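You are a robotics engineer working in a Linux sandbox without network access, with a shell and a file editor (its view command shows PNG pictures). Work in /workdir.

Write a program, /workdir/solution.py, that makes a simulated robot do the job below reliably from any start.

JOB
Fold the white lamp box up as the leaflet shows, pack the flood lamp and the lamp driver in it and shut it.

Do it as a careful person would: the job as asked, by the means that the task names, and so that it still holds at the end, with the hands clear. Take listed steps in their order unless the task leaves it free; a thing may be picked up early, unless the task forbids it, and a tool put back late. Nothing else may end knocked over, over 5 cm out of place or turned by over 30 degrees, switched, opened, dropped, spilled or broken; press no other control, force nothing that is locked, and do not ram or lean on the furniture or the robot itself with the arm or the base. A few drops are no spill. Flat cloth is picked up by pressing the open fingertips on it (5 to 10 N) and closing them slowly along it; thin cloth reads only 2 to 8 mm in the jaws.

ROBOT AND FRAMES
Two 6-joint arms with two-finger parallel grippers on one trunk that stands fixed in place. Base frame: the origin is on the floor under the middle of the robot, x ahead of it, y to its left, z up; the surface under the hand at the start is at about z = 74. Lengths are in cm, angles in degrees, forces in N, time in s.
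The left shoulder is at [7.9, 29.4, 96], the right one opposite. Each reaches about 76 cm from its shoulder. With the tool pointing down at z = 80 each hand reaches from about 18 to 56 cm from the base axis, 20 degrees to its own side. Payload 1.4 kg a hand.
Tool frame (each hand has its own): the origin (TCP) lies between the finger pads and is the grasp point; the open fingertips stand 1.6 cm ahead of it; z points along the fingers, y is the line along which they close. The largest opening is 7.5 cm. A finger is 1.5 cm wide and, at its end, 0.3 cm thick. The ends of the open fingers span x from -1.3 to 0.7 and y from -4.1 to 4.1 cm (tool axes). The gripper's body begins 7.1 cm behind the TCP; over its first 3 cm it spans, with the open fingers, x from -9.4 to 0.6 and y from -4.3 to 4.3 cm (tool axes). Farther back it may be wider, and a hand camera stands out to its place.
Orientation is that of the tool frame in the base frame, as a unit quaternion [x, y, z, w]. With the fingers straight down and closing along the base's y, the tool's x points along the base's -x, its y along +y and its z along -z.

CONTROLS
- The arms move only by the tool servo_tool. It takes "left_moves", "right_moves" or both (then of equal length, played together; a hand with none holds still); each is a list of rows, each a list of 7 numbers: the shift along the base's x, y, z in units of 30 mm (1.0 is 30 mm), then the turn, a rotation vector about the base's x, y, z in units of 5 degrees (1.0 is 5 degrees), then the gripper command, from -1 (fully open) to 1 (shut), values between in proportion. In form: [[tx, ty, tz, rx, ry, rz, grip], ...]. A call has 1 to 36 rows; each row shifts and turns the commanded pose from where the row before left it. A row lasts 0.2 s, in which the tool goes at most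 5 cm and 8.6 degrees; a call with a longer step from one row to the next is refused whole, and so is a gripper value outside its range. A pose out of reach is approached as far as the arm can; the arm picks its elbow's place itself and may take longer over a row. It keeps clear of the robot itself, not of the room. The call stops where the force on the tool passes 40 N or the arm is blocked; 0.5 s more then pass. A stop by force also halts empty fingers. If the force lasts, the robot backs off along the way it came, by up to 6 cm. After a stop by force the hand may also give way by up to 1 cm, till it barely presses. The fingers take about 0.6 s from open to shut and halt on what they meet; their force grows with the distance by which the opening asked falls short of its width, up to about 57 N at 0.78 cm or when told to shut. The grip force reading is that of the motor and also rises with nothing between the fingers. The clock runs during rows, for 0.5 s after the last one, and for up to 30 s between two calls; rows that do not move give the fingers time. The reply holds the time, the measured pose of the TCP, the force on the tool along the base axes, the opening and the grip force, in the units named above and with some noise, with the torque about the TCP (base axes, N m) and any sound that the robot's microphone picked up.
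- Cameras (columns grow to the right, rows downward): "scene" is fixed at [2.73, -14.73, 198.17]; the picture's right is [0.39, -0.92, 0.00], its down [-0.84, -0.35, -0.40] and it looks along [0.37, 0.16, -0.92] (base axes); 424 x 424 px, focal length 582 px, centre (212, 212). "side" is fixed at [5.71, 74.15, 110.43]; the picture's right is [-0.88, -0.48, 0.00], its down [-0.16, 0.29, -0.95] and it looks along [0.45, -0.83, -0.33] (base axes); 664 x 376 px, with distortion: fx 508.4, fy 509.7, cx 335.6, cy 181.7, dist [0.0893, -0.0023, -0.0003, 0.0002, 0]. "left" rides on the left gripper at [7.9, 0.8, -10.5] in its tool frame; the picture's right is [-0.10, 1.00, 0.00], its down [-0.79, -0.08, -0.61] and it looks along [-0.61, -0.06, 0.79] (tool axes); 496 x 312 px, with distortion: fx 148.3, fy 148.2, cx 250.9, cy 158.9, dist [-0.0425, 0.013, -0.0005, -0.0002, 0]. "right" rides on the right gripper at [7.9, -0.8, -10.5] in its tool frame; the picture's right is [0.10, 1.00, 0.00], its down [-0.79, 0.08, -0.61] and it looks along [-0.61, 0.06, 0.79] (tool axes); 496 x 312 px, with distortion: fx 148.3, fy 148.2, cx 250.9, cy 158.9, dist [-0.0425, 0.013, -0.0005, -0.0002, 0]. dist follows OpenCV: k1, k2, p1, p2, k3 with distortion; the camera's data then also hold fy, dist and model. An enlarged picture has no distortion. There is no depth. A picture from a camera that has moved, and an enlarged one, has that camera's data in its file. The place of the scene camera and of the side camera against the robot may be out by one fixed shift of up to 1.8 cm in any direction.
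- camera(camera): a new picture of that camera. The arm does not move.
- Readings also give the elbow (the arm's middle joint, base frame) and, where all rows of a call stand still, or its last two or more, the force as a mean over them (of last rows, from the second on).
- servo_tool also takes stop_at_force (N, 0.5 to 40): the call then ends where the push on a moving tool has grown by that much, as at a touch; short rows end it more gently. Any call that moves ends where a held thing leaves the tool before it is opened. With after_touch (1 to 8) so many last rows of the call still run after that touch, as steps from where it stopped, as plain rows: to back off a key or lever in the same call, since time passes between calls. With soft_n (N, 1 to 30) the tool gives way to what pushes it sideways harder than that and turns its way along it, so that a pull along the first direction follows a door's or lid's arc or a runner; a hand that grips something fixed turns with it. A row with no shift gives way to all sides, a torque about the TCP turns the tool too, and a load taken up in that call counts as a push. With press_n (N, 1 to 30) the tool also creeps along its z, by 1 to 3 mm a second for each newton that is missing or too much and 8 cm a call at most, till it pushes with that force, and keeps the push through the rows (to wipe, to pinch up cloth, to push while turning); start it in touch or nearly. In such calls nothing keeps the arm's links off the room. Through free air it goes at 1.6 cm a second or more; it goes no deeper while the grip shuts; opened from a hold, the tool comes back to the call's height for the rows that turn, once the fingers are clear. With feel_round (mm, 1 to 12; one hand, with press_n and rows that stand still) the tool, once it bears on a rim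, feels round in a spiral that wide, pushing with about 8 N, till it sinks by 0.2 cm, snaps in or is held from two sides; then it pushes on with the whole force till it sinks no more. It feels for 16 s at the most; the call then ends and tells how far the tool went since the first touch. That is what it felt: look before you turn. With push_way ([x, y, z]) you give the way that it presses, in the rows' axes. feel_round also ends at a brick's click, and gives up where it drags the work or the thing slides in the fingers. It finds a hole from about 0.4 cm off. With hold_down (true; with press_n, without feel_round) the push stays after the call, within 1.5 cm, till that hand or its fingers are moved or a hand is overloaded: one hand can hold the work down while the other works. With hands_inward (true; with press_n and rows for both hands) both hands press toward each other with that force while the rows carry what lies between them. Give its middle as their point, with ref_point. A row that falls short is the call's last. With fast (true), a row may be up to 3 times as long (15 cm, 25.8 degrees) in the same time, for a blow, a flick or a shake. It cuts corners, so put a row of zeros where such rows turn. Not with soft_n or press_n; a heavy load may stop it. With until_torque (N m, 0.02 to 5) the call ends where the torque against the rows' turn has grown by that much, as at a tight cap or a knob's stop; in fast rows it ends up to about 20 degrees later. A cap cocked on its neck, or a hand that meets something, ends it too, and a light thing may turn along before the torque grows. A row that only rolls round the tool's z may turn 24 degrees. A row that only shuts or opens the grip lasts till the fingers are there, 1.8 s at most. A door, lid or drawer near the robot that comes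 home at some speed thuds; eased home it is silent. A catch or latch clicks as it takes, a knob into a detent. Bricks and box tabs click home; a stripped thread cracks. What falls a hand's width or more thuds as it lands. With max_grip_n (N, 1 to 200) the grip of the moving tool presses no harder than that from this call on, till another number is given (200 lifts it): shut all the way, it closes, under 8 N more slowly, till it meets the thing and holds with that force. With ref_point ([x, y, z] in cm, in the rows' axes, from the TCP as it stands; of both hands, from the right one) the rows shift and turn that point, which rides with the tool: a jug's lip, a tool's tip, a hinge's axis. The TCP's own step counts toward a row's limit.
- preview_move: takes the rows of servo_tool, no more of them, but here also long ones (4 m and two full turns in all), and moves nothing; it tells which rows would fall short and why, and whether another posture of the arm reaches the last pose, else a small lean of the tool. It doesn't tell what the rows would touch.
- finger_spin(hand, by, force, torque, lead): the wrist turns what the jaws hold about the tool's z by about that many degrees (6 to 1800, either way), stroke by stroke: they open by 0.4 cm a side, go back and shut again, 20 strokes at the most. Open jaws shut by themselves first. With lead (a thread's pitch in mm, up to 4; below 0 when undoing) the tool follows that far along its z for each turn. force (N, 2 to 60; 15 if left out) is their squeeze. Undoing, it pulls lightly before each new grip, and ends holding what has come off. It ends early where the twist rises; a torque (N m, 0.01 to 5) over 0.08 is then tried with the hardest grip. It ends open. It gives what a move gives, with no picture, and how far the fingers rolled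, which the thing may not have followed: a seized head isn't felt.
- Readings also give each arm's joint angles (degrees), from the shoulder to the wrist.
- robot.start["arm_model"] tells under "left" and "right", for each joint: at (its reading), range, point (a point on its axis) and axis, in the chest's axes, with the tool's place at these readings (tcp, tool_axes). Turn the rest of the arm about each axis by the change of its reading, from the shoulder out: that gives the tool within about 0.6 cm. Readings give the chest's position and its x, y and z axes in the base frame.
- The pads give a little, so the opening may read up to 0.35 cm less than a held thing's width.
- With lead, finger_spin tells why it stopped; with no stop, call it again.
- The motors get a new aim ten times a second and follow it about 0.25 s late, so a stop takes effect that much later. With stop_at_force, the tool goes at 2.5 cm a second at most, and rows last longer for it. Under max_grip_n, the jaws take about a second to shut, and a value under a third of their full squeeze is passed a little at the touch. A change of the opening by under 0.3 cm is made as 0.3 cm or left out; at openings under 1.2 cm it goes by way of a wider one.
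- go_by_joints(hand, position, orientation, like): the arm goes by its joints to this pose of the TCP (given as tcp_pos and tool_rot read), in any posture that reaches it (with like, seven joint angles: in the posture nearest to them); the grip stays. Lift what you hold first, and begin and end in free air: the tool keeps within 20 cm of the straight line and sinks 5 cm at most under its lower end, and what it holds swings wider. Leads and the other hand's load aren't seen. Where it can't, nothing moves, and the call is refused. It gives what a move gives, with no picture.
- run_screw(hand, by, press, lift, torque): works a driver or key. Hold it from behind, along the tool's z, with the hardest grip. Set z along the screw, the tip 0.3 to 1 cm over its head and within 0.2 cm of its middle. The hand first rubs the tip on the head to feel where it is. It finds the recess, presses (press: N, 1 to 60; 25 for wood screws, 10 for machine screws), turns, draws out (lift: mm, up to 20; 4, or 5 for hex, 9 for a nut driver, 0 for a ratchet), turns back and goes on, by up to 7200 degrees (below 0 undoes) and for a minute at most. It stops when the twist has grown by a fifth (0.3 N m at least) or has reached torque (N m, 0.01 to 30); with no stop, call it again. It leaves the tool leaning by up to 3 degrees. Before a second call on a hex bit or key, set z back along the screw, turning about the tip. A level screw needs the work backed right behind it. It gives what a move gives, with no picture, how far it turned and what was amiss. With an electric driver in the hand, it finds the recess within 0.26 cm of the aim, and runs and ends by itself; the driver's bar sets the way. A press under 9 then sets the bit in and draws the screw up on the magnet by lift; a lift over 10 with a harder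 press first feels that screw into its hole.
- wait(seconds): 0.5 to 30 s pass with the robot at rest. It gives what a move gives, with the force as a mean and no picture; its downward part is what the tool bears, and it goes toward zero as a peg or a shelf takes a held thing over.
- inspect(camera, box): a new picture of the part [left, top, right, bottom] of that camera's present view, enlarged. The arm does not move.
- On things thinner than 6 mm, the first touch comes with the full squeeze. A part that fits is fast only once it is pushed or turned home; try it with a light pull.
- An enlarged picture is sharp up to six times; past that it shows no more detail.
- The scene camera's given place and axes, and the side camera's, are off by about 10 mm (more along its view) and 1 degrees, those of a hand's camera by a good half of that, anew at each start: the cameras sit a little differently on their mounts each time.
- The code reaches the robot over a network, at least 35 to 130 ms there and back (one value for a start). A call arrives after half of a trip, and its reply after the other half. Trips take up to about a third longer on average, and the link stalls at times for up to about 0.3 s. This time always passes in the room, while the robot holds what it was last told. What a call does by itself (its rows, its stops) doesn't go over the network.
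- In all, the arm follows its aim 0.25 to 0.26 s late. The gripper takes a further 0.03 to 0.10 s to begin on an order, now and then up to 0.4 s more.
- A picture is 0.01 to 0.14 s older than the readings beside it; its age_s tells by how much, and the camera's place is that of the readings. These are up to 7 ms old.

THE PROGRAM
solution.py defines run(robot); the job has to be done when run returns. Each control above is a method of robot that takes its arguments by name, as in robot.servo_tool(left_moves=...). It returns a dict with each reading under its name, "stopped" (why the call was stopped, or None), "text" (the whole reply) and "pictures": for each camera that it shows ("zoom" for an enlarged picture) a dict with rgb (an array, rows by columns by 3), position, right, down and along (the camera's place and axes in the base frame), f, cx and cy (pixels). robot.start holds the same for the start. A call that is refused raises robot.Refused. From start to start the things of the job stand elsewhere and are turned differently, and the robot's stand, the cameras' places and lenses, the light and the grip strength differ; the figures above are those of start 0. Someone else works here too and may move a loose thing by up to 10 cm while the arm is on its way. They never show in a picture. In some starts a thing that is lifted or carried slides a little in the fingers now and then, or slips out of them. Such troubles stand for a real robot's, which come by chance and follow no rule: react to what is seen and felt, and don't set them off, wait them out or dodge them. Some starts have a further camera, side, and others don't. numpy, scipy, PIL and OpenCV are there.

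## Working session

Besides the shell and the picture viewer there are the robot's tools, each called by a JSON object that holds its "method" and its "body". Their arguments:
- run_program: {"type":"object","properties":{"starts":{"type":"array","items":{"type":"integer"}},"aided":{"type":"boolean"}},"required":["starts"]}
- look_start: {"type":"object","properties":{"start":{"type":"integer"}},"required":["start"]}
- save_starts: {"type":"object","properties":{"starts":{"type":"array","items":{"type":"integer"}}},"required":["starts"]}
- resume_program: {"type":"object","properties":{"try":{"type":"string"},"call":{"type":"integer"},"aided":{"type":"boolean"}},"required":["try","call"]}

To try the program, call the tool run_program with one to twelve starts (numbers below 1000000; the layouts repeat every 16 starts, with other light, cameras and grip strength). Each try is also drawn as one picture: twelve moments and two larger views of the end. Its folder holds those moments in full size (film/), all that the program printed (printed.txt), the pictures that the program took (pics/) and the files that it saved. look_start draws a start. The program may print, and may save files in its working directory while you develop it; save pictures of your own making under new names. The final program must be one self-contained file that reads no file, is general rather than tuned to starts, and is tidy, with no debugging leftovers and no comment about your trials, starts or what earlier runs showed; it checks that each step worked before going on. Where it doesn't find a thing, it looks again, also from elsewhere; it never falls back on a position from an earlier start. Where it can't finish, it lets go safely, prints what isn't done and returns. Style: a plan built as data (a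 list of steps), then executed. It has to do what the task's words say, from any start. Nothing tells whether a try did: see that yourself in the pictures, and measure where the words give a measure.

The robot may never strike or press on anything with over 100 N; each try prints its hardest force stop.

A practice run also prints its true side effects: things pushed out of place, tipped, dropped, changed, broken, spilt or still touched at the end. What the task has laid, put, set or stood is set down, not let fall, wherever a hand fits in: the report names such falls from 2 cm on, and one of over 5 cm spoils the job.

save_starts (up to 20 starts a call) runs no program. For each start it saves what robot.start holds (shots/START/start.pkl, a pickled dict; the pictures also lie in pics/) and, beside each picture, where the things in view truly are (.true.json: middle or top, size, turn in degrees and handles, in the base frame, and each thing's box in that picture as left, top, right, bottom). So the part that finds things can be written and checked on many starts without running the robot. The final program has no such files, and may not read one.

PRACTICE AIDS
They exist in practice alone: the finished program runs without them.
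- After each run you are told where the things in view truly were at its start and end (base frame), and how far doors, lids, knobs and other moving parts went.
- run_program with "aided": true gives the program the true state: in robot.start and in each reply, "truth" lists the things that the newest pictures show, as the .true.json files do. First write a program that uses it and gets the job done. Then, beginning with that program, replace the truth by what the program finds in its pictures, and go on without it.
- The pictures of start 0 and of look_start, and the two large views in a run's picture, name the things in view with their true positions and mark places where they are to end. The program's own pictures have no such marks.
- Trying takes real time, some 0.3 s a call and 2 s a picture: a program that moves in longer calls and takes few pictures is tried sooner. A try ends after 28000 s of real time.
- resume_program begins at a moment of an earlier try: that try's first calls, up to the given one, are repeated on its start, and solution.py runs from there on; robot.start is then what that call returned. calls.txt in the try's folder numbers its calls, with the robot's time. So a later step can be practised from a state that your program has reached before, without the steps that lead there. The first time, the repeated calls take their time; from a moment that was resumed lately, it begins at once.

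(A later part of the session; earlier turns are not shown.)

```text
truly, at the start (base frame, cm): white lamp box middle [33.7, -17.4, 74.1], turned 57.0 degrees; flood lamp middle [47.3, 19.3, 75.2], turned -116.0 degrees; white lamp box inside top [33.3, -17.1, 74.2], turned 57.0 degrees; lamp driver middle [44.1, -36.4, 74.9], turned 110.0 degrees; red plug middle [37.2, 49.7, 74.6], turned -90.0 degrees; red lead middle [27.9, 51.9, 74.3]; red plug middle [37.2, 54.3, 74.6], turned -90.0 degrees; white lamp box left inner wall middle [23.6, -32.6, 74.1], turned to -0.0 degrees (shut 90.0, open 0.0); white lamp box left wall top middle [25.4, -29.9, 74.1], turned to -0.0 degrees (shut 90.0, open 0.0); white lamp box left outer wall middle [27.2, -27.1, 74.1], turned to -0.0 degrees (shut 90.0, open 0.0); white lamp box left front ear middle [34.6, -30.6, 74.1], turned to -0.0 degrees (shut 90.0, open 0.0); white lamp box left back ear middle [21.1, -21.8, 74.1], turned to 0.0 degrees (shut 90.0, open 0.0); white lamp box left lid wing middle [14.5, -16.8, 74.1], turned to 0.0 degrees (shut 90.0, open 0.0); white lamp box right lid wing middle [25.5, 0.0, 74.1], turned to 0.0 degrees (shut 90.0, open 0.0); white lamp box front wall middle [40.5, -21.9, 74.1], turned to 0.0 degrees (shut 90.0, open 0.0)
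truly, at the end (base frame, cm): white lamp box middle [37.6, 0.3, 74.1], turned -91.0 degrees; flood lamp middle [37.3, 2.6, 75.4], turned -93.0 degrees; white lamp box inside top [38.0, 0.3, 74.2], turned -91.0 degrees; lamp driver middle [37.6, -3.4, 75.1], turned -180.0 degrees; white lamp box left wall top middle [37.7, 8.7, 80.3], turned to 94.8 degrees (shut 90.0, open 0.0); white lamp box right wall top middle [37.5, -8.1, 80.3], turned to 93.2 degrees (shut 90.0, open 0.0); white lamp box left outer wall middle [37.7, 8.9, 77.2], turned to 89.6 degrees (shut 90.0, open 0.0); white lamp box right front ear middle [34.6, -8.0, 77.1], turned to 89.5 degrees (shut 90.0, open 0.0); white lamp box left lid wing middle [37.7, 8.0, 77.8], turned to 90.8 degrees (shut 90.0, open 0.0); white lamp box left inner wall middle [37.7, 8.4, 77.2], turned to 84.5 degrees (shut 90.0, open 0.0); white lamp box right outer wall middle [37.5, -8.3, 77.2], turned to 89.6 degrees (shut 90.0, open 0.0); white lamp box right lid wing middle [37.6, -7.5, 77.8], turned to 89.1 degrees (shut 90.0, open 0.0); white lamp box right inner wall middle [37.5, -7.8, 77.2], turned to 86.1 degrees (shut 90.0, open 0.0); white lamp box left back ear middle [40.5, 8.6, 77.0], turned to 89.5 degrees (shut 90.0, open 0.0); white lamp box lid middle [37.6, 0.3, 80.1], turned to 91.2 degrees (shut 90.0, open 0.0); white lamp box front wall middle [32.5, 0.3, 77.2], turned to 89.2 degrees (shut 90.0, open 0.0)
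truly, parts that move: white lamp box left inner wall turns from 90 (shut) to 0 (open) degrees: -0 at the start, -0.2 to 106.8 on the way, 84.5 at the end; white lamp box left wall top turns from 90 (shut) to 0 (open) degrees: -0 at the start, -0.6 to 96.5 on the way, 94.8 at the end; white lamp box left outer wall turns from 90 (shut) to 0 (open) degrees: -0 at the start, -0 to 90.5 on the way, 89.6 at the end; white lamp box left front ear turns from 90 (shut) to 0 (open) degrees: -0 at the start, -24.9 to 170.1 on the way, 89.5 at the end; white lamp box left back ear turns from 90 (shut) to 0 (open) degrees: 0 at the start, -29.1 to 171.5 on the way, 89.5 at the end; white lamp box left lid wing turns from 90 (shut) to 0 (open) degrees: 0 at the start, 0 to 165.4 on the way, 90.8 at the end; white lamp box right lid wing turns from 90 (shut) to 0 (open) degrees: 0 at the start, -1.4 to 160.7 on the way, 89.1 at the end; white lamp box front wall turns from 90 (shut) to 0 (open) degrees: 0 at the start, 0 to 151.5 on the way, 89.2 at the end
The box is folded up, packed and shut.

start 233: the program ran to its end; ended at 662 s after 321 calls; force stops 1, the hardest at 40 N; side effects: none; picture: runs/071_start233/film.png
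truly, at the start (base frame, cm): white lamp box middle [35.3, -16.3, 74.1], turned -21.0 degrees; flood lamp middle [30.5, 33.3, 75.2], turned 168.0 degrees; white lamp box inside top [35.4, -15.9, 74.2], turned -21.0 degrees; lamp driver middle [45.9, -33.2, 74.9], turned 118.0 degrees; white lamp box front wall middle [32.3, -23.9, 74.1], turned to 0.0 degrees (shut 90.0, open 0.0); white lamp box left front ear middle [22.5, -19.9, 74.1], turned to -0.0 degrees (shut 90.0, open 0.0); white lamp box right front ear middle [42.2, -27.6, 74.1], turned to -0.0 degrees (shut 90.0, open 0.0); white lamp box left outer wall middle [24.4, -12.0, 74.1], turned to -0.0 degrees (shut 90.0, open 0.0); white lamp box right outer wall middle [46.2, -20.6, 74.1], turned to -0.0 degrees (shut 90.0, open 0.0); white lamp box left wall top middle [21.3, -10.8, 74.1], turned to -0.0 degrees (shut 90.0, open 0.0); white lamp box back wall middle [38.3, -8.6, 74.1], turned to -0.0 degrees (shut 90.0, open 0.0); red plug middle [37.2, 59.6, 74.6], turned -90.0 degrees; white lamp box right wall top middle [49.3, -21.8, 74.1], turned to -0.0 degrees (shut 90.0, open 0.0); white lamp box left inner wall middle [18.3, -9.6, 74.1], turned to -0.0 degrees (shut 90.0, open 0.0); red lead middle [27.9, 61.9, 74.3]; white lamp box left back ear middle [28.4, -4.9, 74.1], turned to 0.0 degrees (shut 90.0, open 0.0)
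truly, at the end (base frame, cm): white lamp box middle [40.7, 0.6, 74.1], turned -90.0 degrees; flood lamp middle [40.3, 2.7, 75.4], turned 91.0 degrees; white lamp box inside top [41.1, 0.6, 74.2], turned -90.0 degrees; lamp driver middle [40.1, -2.8, 75.1], turned -180.0 degrees; white lamp box left wall top middle [40.7, 9.0, 80.3], turned to 90.8 degrees (shut 90.0, open 0.0); white lamp box right wall top middle [40.7, -7.8, 80.3], turned to 87.9 degrees (shut 90.0, open 0.0); white lamp box left front ear middle [37.8, 8.9, 77.1], turned to 89.5 degrees (shut 90.0, open 0.0); white lamp box right front ear middle [37.8, -7.8, 77.1], turned to 89.5 degrees (shut 90.0, open 0.0); white lamp box left outer wall middle [40.7, 9.2, 77.2], turned to 89.6 degrees (shut 90.0, open 0.0); white lamp box right outer wall middle [40.7, -8.0, 77.2], turned to 89.6 degrees (shut 90.0, open 0.0); white lamp box left lid wing middle [40.7, 8.3, 77.8], turned to 89.7 degrees (shut 90.0, open 0.0); white lamp box left inner wall middle [40.7, 8.7, 77.3], turned to 88.6 degrees (shut 90.0, open 0.0); white lamp box right lid wing middle [40.7, -7.2, 77.8], turned to 89.1 degrees (shut 90.0, open 0.0); white lamp box right inner wall middle [40.7, -7.5, 77.3], turned to 91.4 degrees (shut 90.0, open 0.0); white lamp box right back ear middle [43.5, -7.8, 77.0], turned to 89.5 degrees (shut 90.0, open 0.0); white lamp box left back ear middle [43.5, 8.9, 77.0], turned to 89.5 degrees (shut 90.0, open 0.0)
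truly, parts that move: white lamp box front wall turns from 90 (shut) to 0 (open) degrees: 0 at the start, 0 to 153.1 on the way, 89.3 at the end; white lamp box left front ear turns from 90 (shut) to 0 (open) degrees: -0 at the start, -27.5 to 172 on the way, 89.5 at the end; white lamp box right front ear turns from 90 (shut) to 0 (open) degrees: -0 at the start, -27.5 to 170.5 on the way, 89.5 at the end; white lamp box left outer wall turns from 90 (shut) to 0 (open) degrees: -0 at the start, -0 to 90.5 on the way, 89.6 at the end; white lamp box right outer wall turns from 90 (shut) to 0 (open) degrees: -0 at the start, -0 to 91 on the way, 89.6 at the end; white lamp box left wall top turns from 90 (shut) to 0 (open) degrees: -0 at the start, -0 to 93.5 on the way, 90.8 at the end; white lamp box back wall turns from 90 (shut) to 0 (open) degrees: -0 at the start, -0 to 154.1 on the way, 91.1 at the end; white lamp box right wall top turns from 90 (shut) to 0 (open) degrees: -0 at the start, -0.2 to 91.6 on the way, 87.9 at the end
The box is folded up, packed and shut.

start 234: the program ran to its end; ended at 662 s after 321 calls; force stops 1, the hardest at 40 N; side effects: none; picture: runs/071_start234/film.png
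truly, at the start (base frame, cm): white lamp box middle [24.9, -7.2, 74.1], turned -111.0 degrees; flood lamp middle [37.7, 33.8, 75.2], turned 85.0 degrees; white lamp box inside top [25.3, -7.3, 74.2], turned -111.0 degrees; lamp driver middle [44.5, -26.8, 74.9], turned 81.0 degrees; white lamp box left inner wall middle [31.5, 9.9, 74.1], turned to -0.0 degrees (shut 90.0, open 0.0); white lamp box left wall top middle [30.3, 6.8, 74.1], turned to -0.0 degrees (shut 90.0, open 0.0); white lamp box right lid wing middle [36.5, -22.5, 74.1], turned to 0.0 degrees (shut 90.0, open 0.0); white lamp box lid middle [40.1, -13.1, 74.1], turned to -0.0 degrees (shut 90.0, open 0.0); white lamp box left outer wall middle [29.1, 3.7, 74.1], turned to -0.0 degrees (shut 90.0, open 0.0); white lamp box right back ear middle [28.5, -20.0, 74.1], turned to 0.0 degrees (shut 90.0, open 0.0); white lamp box back wall middle [32.5, -10.2, 74.1], turned to -0.0 degrees (shut 90.0, open 0.0); white lamp box tuck flap middle [47.3, -15.9, 74.1], turned to -0.0 degrees (shut 90.0, open 0.0); white lamp box left back ear middle [36.2, -0.2, 74.1], turned to 0.0 degrees (shut 90.0, open 0.0); white lamp box left front ear middle [21.2, 5.6, 74.1], turned to -0.0 degrees (shut 90.0, open 0.0); white lamp box right outer wall middle [20.6, -18.1, 74.1], turned to -0.0 degrees (shut 90.0, open 0.0); white lamp box left lid wing middle [43.8, -3.7, 74.1], turned to 0.0 degrees (shut 90.0, open 0.0)
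truly, at the end (base frame, cm): white lamp box middle [39.7, -1.0, 74.1], turned -88.0 degrees; flood lamp middle [39.5, 1.4, 75.4], turned 92.0 degrees; white lamp box inside top [40.1, -0.9, 74.2], turned -88.0 degrees; lamp driver middle [39.5, -4.5, 75.1], turned 2.0 degrees; white lamp box right wall top middle [40.0, -9.3, 80.3], turned to 89.9 degrees (shut 90.0, open 0.0); white lamp box left wall top middle [39.4, 7.4, 80.3], turned to 92.0 degrees (shut 90.0, open 0.0); white lamp box right outer wall middle [40.0, -9.6, 77.2], turned to 89.6 degrees (shut 90.0, open 0.0); white lamp box right lid wing middle [40.0, -8.7, 77.8], turned to 90.2 degrees (shut 90.0, open 0.0); white lamp box right inner wall middle [40.0, -9.0, 77.3], turned to 89.4 degrees (shut 90.0, open 0.0); white lamp box left front ear middle [36.5, 7.3, 77.1], turned to 89.4 degrees (shut 90.0, open 0.0); white lamp box right back ear middle [42.8, -9.2, 77.0], turned to 89.5 degrees (shut 90.0, open 0.0); white lamp box left outer wall middle [39.4, 7.6, 77.2], turned to 89.6 degrees (shut 90.0, open 0.0); white lamp box left lid wing middle [39.5, 6.8, 77.8], turned to 89.1 degrees (shut 90.0, open 0.0); white lamp box left inner wall middle [39.4, 7.1, 77.3], turned to 87.4 degrees (shut 90.0, open 0.0); white lamp box left back ear middle [42.2, 7.5, 77.0], turned to 89.5 degrees (shut 90.0, open 0.0); white lamp box lid middle [39.7, -1.0, 80.1], turned to 91.2 degrees (shut 90.0, open 0.0)
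truly, parts that move: white lamp box left inner wall turns from 90 (shut) to 0 (open) degrees: -0 at the start, -0.1 to 108.4 on the way, 87.4 at the end; white lamp box left wall top turns from 90 (shut) to 0 (open) degrees: -0 at the start, -0.1 to 93.4 on the way, 92 at the end; white lamp box right lid wing turns from 90 (shut) to 0 (open) degrees: 0 at the start, -1.5 to 164.3 on the way, 90.2 at the end; white lamp box lid turns from 90 (shut) to 0 (open) degrees: -0 at the start, -3.1 to 91.2 on the way, 91.2 at the end; white lamp box left outer wall turns from 90 (shut) to 0 (open) degrees: -0 at the start, -0 to 90.4 on the way, 89.6 at the end; white lamp box right back ear turns from 90 (shut) to 0 (open) degrees: 0 at the start, -28.6 to 151 on the way, 89.5 at the end; white lamp box back wall turns from 90 (shut) to 0 (open) degrees: -0 at the start, -0.2 to 153.2 on the way, 91.2 at the end; white lamp box tuck flap turns from 90 (shut) to 0 (open) degrees: -0 at the start, -2.9 to 121.2 on the way, 88.4 at the end
The box is folded up, packed and shut.

start 235: the program ran to its end; ended at 657 s after 335 calls; force stops 0; side effects: none; picture: runs/071_start235/film.png
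truly, at the start (base frame, cm): white lamp box middle [35.3, 7.7, 74.1], turned -58.0 degrees; flood lamp middle [22.6, 35.9, 75.2], turned 154.0 degrees; white lamp box inside top [35.6, 7.9, 74.2], turned -58.0 degrees; lamp driver middle [29.8, -20.9, 74.9], turned -42.0 degrees; white lamp box right front ear middle [34.2, -5.6, 74.1], turned to -0.0 degrees (shut 90.0, open 0.0); white lamp box front wall middle [28.4, 3.3, 74.1], turned to 0.0 degrees (shut 90.0, open 0.0); white lamp box right outer wall middle [41.6, -2.2, 74.1], turned to -0.0 degrees (shut 90.0, open 0.0); white lamp box right wall top middle [43.4, -5.0, 74.1], turned to -0.0 degrees (shut 90.0, open 0.0); white lamp box left front ear middle [22.8, 12.3, 74.1], turned to -0.0 degrees (shut 90.0, open 0.0); white lamp box left back ear middle [36.4, 20.9, 74.1], turned to 0.0 degrees (shut 90.0, open 0.0); white lamp box left wall top middle [27.2, 20.3, 74.1], turned to -0.0 degrees (shut 90.0, open 0.0); white lamp box left outer wall middle [29.0, 17.5, 74.1], turned to -0.0 degrees (shut 90.0, open 0.0); white lamp box left inner wall middle [25.5, 23.1, 74.1], turned to -0.0 degrees (shut 90.0, open 0.0); white lamp box right inner wall middle [45.1, -7.8, 74.1], turned to -0.0 degrees (shut 90.0, open 0.0); white lamp box left lid wing middle [43.7, 24.9, 74.1], turned to 0.0 degrees (shut 90.0, open 0.0); white lamp box back wall middle [42.2, 12.1, 74.1], turned to -0.0 degrees (shut 90.0, open 0.0)
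truly, at the end (base frame, cm): white lamp box middle [40.1, 1.0, 74.1], turned -94.0 degrees; flood lamp middle [39.6, 3.9, 75.4], turned 85.0 degrees; white lamp box inside top [40.5, 0.9, 74.2], turned -94.0 degrees; lamp driver middle [39.3, -2.4, 75.1], turned -3.0 degrees; white lamp box left wall top middle [40.7, 9.3, 80.3], turned to 89.8 degrees (shut 90.0, open 0.0); white lamp box left front ear middle [37.8, 9.5, 77.1], turned to 89.4 degrees (shut 90.0, open 0.0); white lamp box left outer wall middle [40.7, 9.6, 77.2], turned to 89.6 degrees (shut 90.0, open 0.0); white lamp box left lid wing middle [40.7, 8.7, 77.8], turned to 89.1 degrees (shut 90.0, open 0.0); white lamp box left inner wall middle [40.7, 9.0, 77.3], turned to 89.6 degrees (shut 90.0, open 0.0); white lamp box right wall top middle [39.5, -7.4, 80.3], turned to 91.1 degrees (shut 90.0, open 0.0); white lamp box left back ear middle [43.5, 9.1, 77.0], turned to 89.5 degrees (shut 90.0, open 0.0); white lamp box right front ear middle [36.6, -7.2, 77.1], turned to 89.5 degrees (shut 90.0, open 0.0); white lamp box right outer wall middle [39.5, -7.6, 77.2], turned to 89.6 degrees (shut 90.0, open 0.0); white lamp box right lid wing middle [39.5, -6.8, 77.8], turned to 89.1 degrees (shut 90.0, open 0.0); white lamp box right inner wall middle [39.5, -7.1, 77.3], turned to 88.2 degrees (shut 90.0, open 0.0); white lamp box right back ear middle [42.3, -7.6, 77.0], turned to 89.5 degrees (shut 90.0, open 0.0)
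truly, parts that move: white lamp box right front ear turns from 90 (shut) to 0 (open) degrees: -0 at the start, -26.4 to 167.5 on the way, 89.5 at the end; white lamp box front wall turns from 90 (shut) to 0 (open) degrees: 0 at the start, 0 to 152 on the way, 89.2 at the end; white lamp box right outer wall turns from 90 (shut) to 0 (open) degrees: -0 at the start, -0 to 90.5 on the way, 89.6 at the end; white lamp box right wall top turns from 90 (shut) to 0 (open) degrees: -0 at the start, -0 to 93.1 on the way, 91.1 at the end; white lamp box left front ear turns from 90 (shut) to 0 (open) degrees: -0 at the start, -26.4 to 170 on the way, 89.4 at the end; white lamp box left back ear turns from 90 (shut) to 0 (open) degrees: 0 at the start, -27.5 to 161.2 on the way, 89.5 at the end; white lamp box left wall top turns from 90 (shut) to 0 (open) degrees: -0 at the start, -0.3 to 99.1 on the way, 89.8 at the end; white lamp box left outer wall turns from 90 (shut) to 0 (open) degrees: -0 at the start, -0 to 90.4 on the way, 89.6 at the end
The box is folded up, packed and shut.
```

```bash
cd /workdir; ls runs/071_start224 runs/071_start224/film; cat > /tmp/ends.py <<'EOF'
import cv2, numpy as np, glob, sys
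ims=[]
for d in sorted(glob.glob(f'/workdir/runs/{sys.argv[1]}_*')):
    pics=sorted(glob.glob(d+'/pics/*_right.png'))[-1], sorted(glob.glob(d+'/pics/*_left.png'))[-1]
    a=cv2.imread(pics[0])[60:240,20:230]; b=cv2.imread(pics[1])[60:240,266:476]
    im=np.hstack([b,a]); cv2.putText(im,d[-3:],(4,16),0,0.55,(0,255,255),1); ims.append(im)
while len(ims)%3: ims.append(ims[0]*0)
cv2.imwrite('/workdir/pics/m.png', cv2.resize(np.vstack([np.hstack(ims[i:i+3]) for i in range(0,len(ims),3)]),None,fx=1.3,fy=1.3))
EOF
python /tmp/ends.py 071
```

```text
runs/071_start224:
calls.txt
film
film.png
pics
printed.txt
solution.py

runs/071_start224/film:
00_0s.png
01_24s.png
02_47s.png
03_81s.png
04_110s.png
05_145s.png
06_191s.png
07_245s.png
08_308s.png
09_403s.png
10_501s.png
11_611s.png
```

View /workdir/pics/m.png

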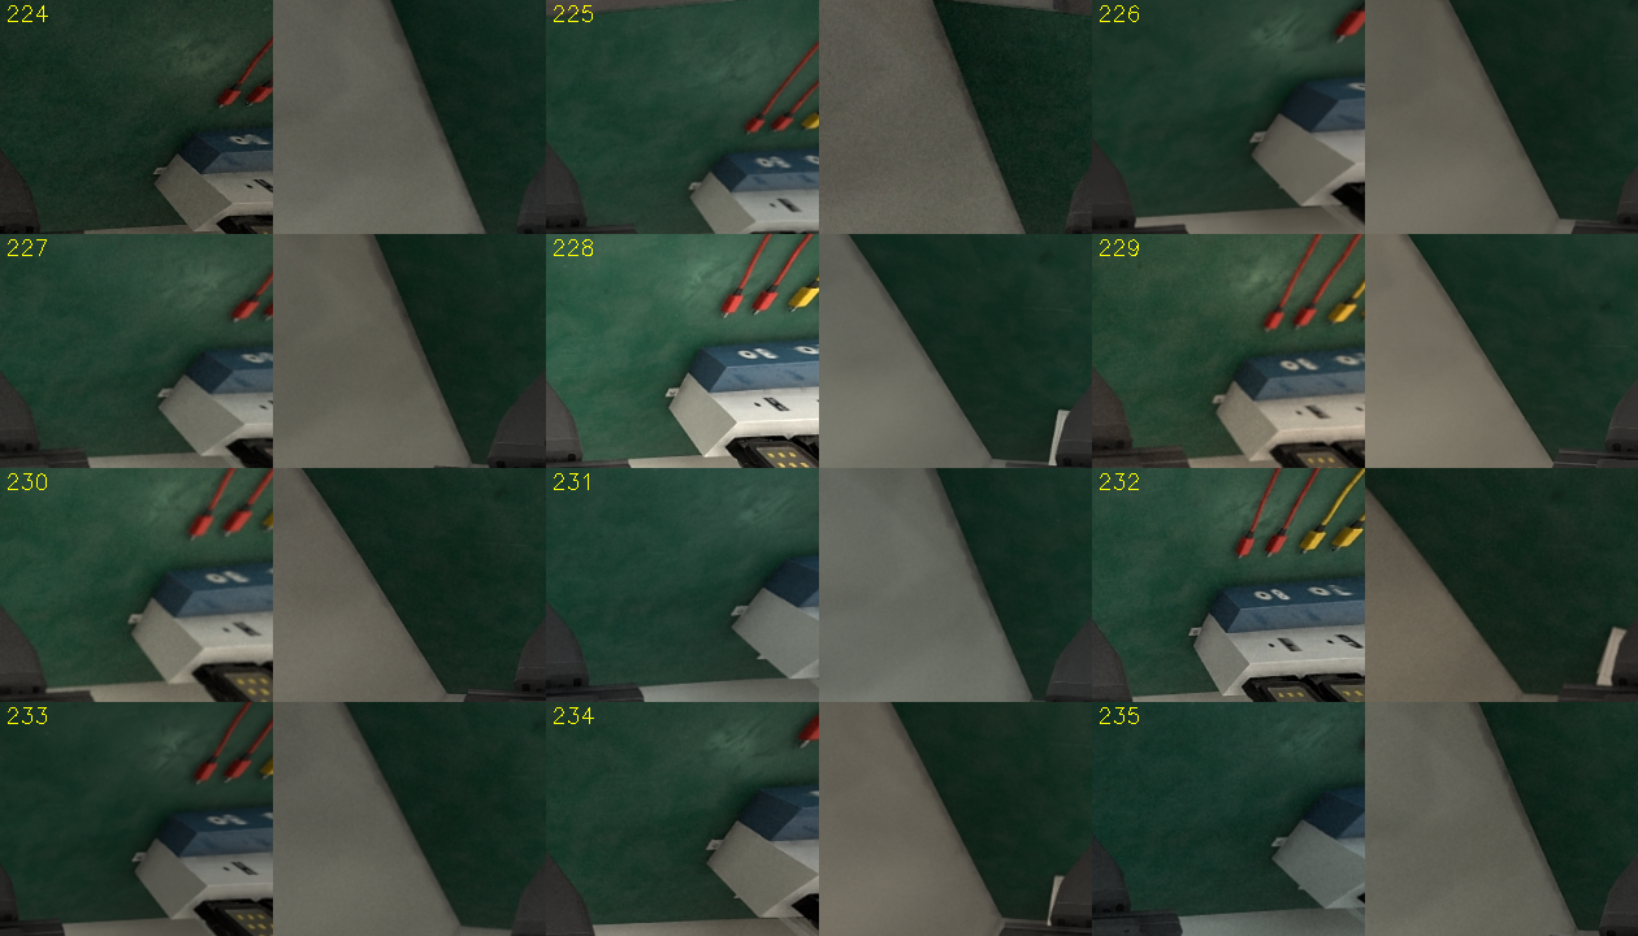

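View /workdir/runs/071_start233/film.png

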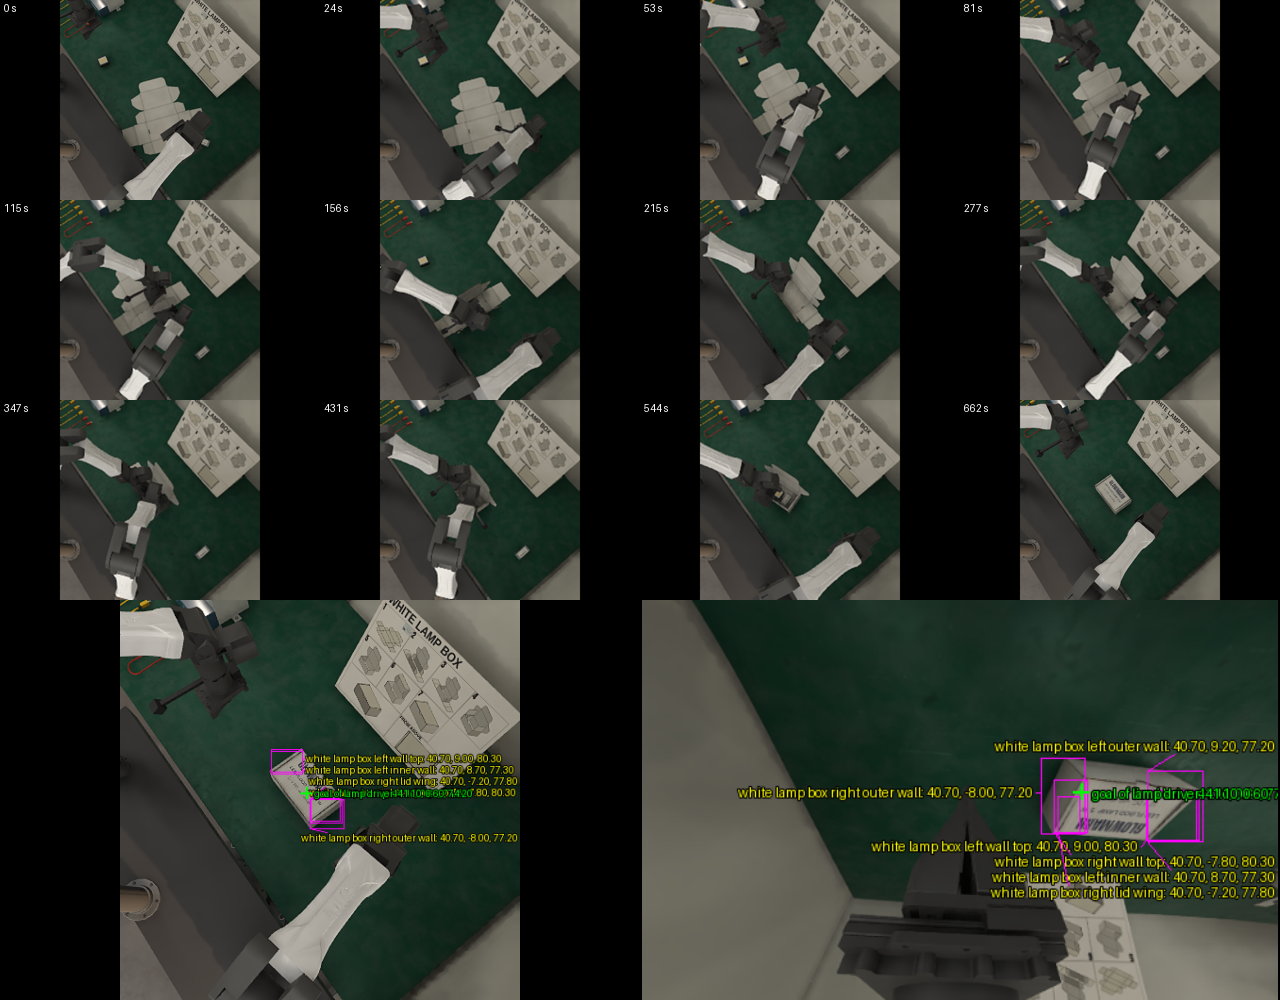

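```bash
cd /workdir; sed -i 's/a=cv2.imread(pics\[0\])\[60:240,20:230\]; b=cv2.imread(pics\[1\])\[60:240,266:476\]/a=cv2.imread(pics[0])[90:230,290:470]; b=cv2.imread(pics[1])[90:230,26:206]/; s/fx=1.3,fy=1.3/fx=1.6,fy=1.6/' /tmp/ends.py; python /tmp/ends.py 071
```

```text
(no output)
```

View /workdir/pics/m.png

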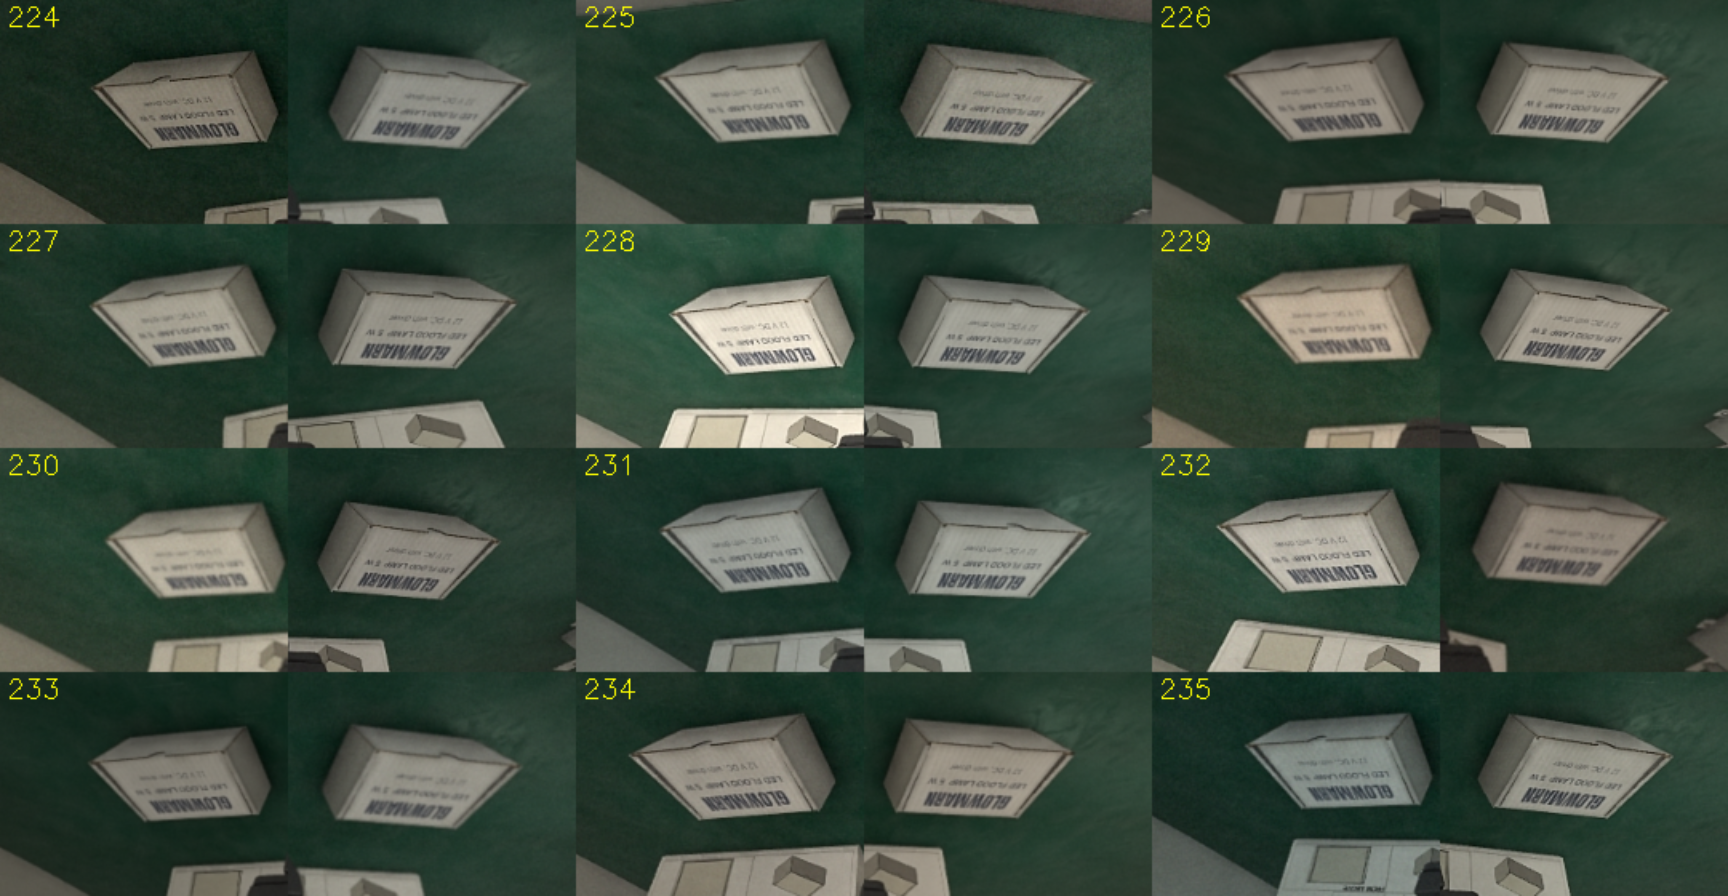

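```bash
cd /workdir; cp -r src /tmp/src_071; cat src/f_kblank.py; cat src/a_core.py | sed -n 1,40p
```

```text
NOOKS = [(vec(x, side * y, 0), vec(cos(opening), side * sin(opening), 0)) for side in NAME
         for x, y, opening in ((5.65, 13.45, 45), (-5.65, 13.45, 135), (11.65, 10, 84), (21.65, 7.8, 50))] + [(vec(-10.7, 0, 0), vec(-1, 0, 0))]
STROKE_POSTURES = [(yaw, ahead, -3) for ahead in (0, -15, 15, -30) for yaw in (0, -30, 30)]


def over_blank(blank):
    x, y, _ = blank.to_base(MIDDLE)
    return Frame(np.clip(x, 30, 40), np.clip(y, -9, 9))


def survey(job):
    """Finds the flat blank, calibrates both arms on it from several postures, and maps the table."""
    views, blank = [], None
    for number, pose in enumerate(LOOKOUTS):
        if number < 2 or not blank:
            views += job.look_from(pose)
            blank = blank or job.eyes.find_blank(views[-2:])
    if not blank:
        return
    close = [view for pose in ((2, 16, 14, 0, -32, 5), (0, 13, 13, 20, -12, 35), (-1, 13, 13, -50, 0, 22))
             for view in job.look_from(pose, over_blank(blank))]
    job.box = job.eyes.find_blank(close, blank) or blank
    for view in views:
        job.eyes.place(view)
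    job.table = Table(views + close, job.box)
    note_items(job, views + close)
    side = LEFT if wrap(job.box.yaw) > 0 else RIGHT
    job.goal = job.table.backed_off(Frame(max(34, job.table.edge + 12), -4 * side, 88 * side), 2.5)


def plan_stroke(job, route):
    """Two opposite nooks in the flat blank's outline by which the hands can take it farthest along the route."""
    def reach(side, frames, half, posture):
        poses = (frame.pose(side, 0, half + 0.5, 0, *posture) for frame in frames)
        return next((k for k, (frame, pose) in enumerate(zip(frames, poses))
                     if abs(wrap(frame.yaw)) > 68 or not (job.table.has_room(pose) and job.arms[side].allows(pose))), len(frames))
    plans = []
    for (left, left_opening), (right, right_opening) in permutations(NOOKS, 2):
        half = np.linalg.norm(left - right) / 2
        line = (left - right) / (2 * half)
        if half < 11 or min(line @ left_opening, -line @ right_opening) < cos(40):
            continue
        yaw = np.degrees(np.arctan2(-line[0], line[1]))
        frames = [frame.moved(*(left + right)[:2] / 2, yaw) for frame in route]
        postures = {side: max(STROKE_POSTURES, key=lambda posture: reach(side, frames, half, posture)) for side in NAME}
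        openings = {LEFT: route[0].axes @ left_opening, RIGHT: route[0].axes @ right_opening}
        plans.append((frames[:min(reach(side, frames, half, postures[side]) for side in NAME)], half, postures, openings))
    return max(plans, key=lambda plan: (len(plan[0]), -max((abs(wrap(frame.yaw)) for frame in plan[0]), default=0)))


def stroke(job, frames, half, postures, openings):
    """Two fingertips slide on the table with the blank between them."""
    def pose(side, frame, squeeze, press, away=0.0, z=0.0):
        seated = frame.pose(side, 0, half, z, *postures[side], 0, (0, -squeeze, -press))
        return seated._replace(tip=seated.tip + away * openings[side])
    job.go({side: [pose(side, frames[0], 0, 0, 2, z) for z in (7, 1)] for side in NAME})
    job.touch_down({side: pose(side, frames[0], 0, 0, 2) for side in NAME})
    job.go({side: [pose(side, frames[0], *stage) for stage in ((0, 0, 2, 0.7), (0, 0, 2), (0, 6, 2), (5, 6, 0))] for side in NAME}, step=0.45)
    ways = {}
    for side in NAME:
        way = [pose(side, frame, 4, 6) for frame in frames]
        pulls = np.gradient([pose.tip for pose in way], axis=0)
        pulls *= 3 / np.maximum(np.linalg.norm(pulls, axis=1, keepdims=True), 0.3)
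        ways[side] = [pose._replace(push=pose.push + pull) for pose, pull in zip(way, pulls)] + [way[-1]]
    job.go(ways, step=1.0)
    now = {side: arm.pose()._replace(gap=0.0) for side, arm in job.arms.items()}
    line = (now[LEFT].tip - now[RIGHT].tip) / (2 * half)
    job.go({side: [pose._replace(tip=pose.tip + side * away * line + vec(0, 0, up)) for away, up in ((0.5, 0), (1.5, 0.8), (2, 8))]
            for side, pose in now.items()}, step=1.5)


def place_blank(job):
    """Takes the flat blank toward its place, crosswise before the robot."""
    route = job.table.route(job.box, job.goal)
    frames, *grip = plan_stroke(job, route)
    if len(frames) < 2:
        raise Trouble('the hands cannot reach the flat blank')
    stroke(job, frames, *grip)
    guess = route[len(frames) - 1]
    for pose, frame in [((1, 13, 12, 0, -8, 15), over_blank(guess))] + [(pose, BASE) for pose in LOOKOUTS]:
        blank = job.eyes.find_blank(job.look_from(pose, frame), guess)
        if blank:
            job.box = blank
            return
    raise Trouble('the flat blank is not to be seen')


def blank_placed(job):
    return abs(wrap(job.goal.yaw - job.box.yaw)) < 8 and abs(job.goal.x - job.box.x) < 2.5 and abs(job.goal.y - job.box.y) < 3.5
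"""Fold a roll-end mailer box, pack the flood lamp and the lamp driver in it and shut it.

Lengths are in cm and angles in degrees. The box frame has its origin under the middle of the box's
floor, x toward the lid, y toward the left side wall and z up. Hand poses are written for the left
hand and are mirrored for the right one.
"""
import re
from contextlib import suppress
from copy import copy
from functools import partial
from itertools import permutations
from typing import Callable, NamedTuple

import cv2
import numpy as np
from scipy.optimize import least_squares
from scipy.spatial.transform import Rotation

TABLE = 74.0
LEFT, RIGHT = 1, -1
NAME = {LEFT: 'left', RIGHT: 'right'}
DOWN = np.diag([-1.0, 1.0, -1.0])
TIP = np.array([0.05, 0.0, 1.6])
WIDEST = 7.5


class Trouble(Exception):
    """A step cannot be done."""


def vec(*values):
    return np.array(values, float)


def turn(x=0.0, y=0.0, z=0.0):
    """The rotation matrix of a rotation vector in degrees."""
    return Rotation.from_rotvec([x, y, z], degrees=True).as_matrix()


def turn_of(matrix):
```

```bash
cd /workdir; md5sum solution.py /tmp/solution_071.py; wc -l solution.py; ls src; grep -n "open(\|pickle\|truth\|print(" solution.py | head -40
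```

```text
0198caef0376f359ca6e08a643a44439  solution.py
0198caef0376f359ca6e08a643a44439  /tmp/solution_071.py
1864 solution.py
a_core.py
b_arms.py
c_model.py
d_view.py
d_witems.py
e_eyes.py
e_track.py
f_job.py
f_kblank.py
f_litems.py
g_fold.py
h_shut.py
z_run.py
zz_run.py
1862:            print(f'Stopped: {trouble}. Not done:', '; '.join(later.title for later in plan[number:]))
1864:    print('The box is folded up, packed and shut.')
```

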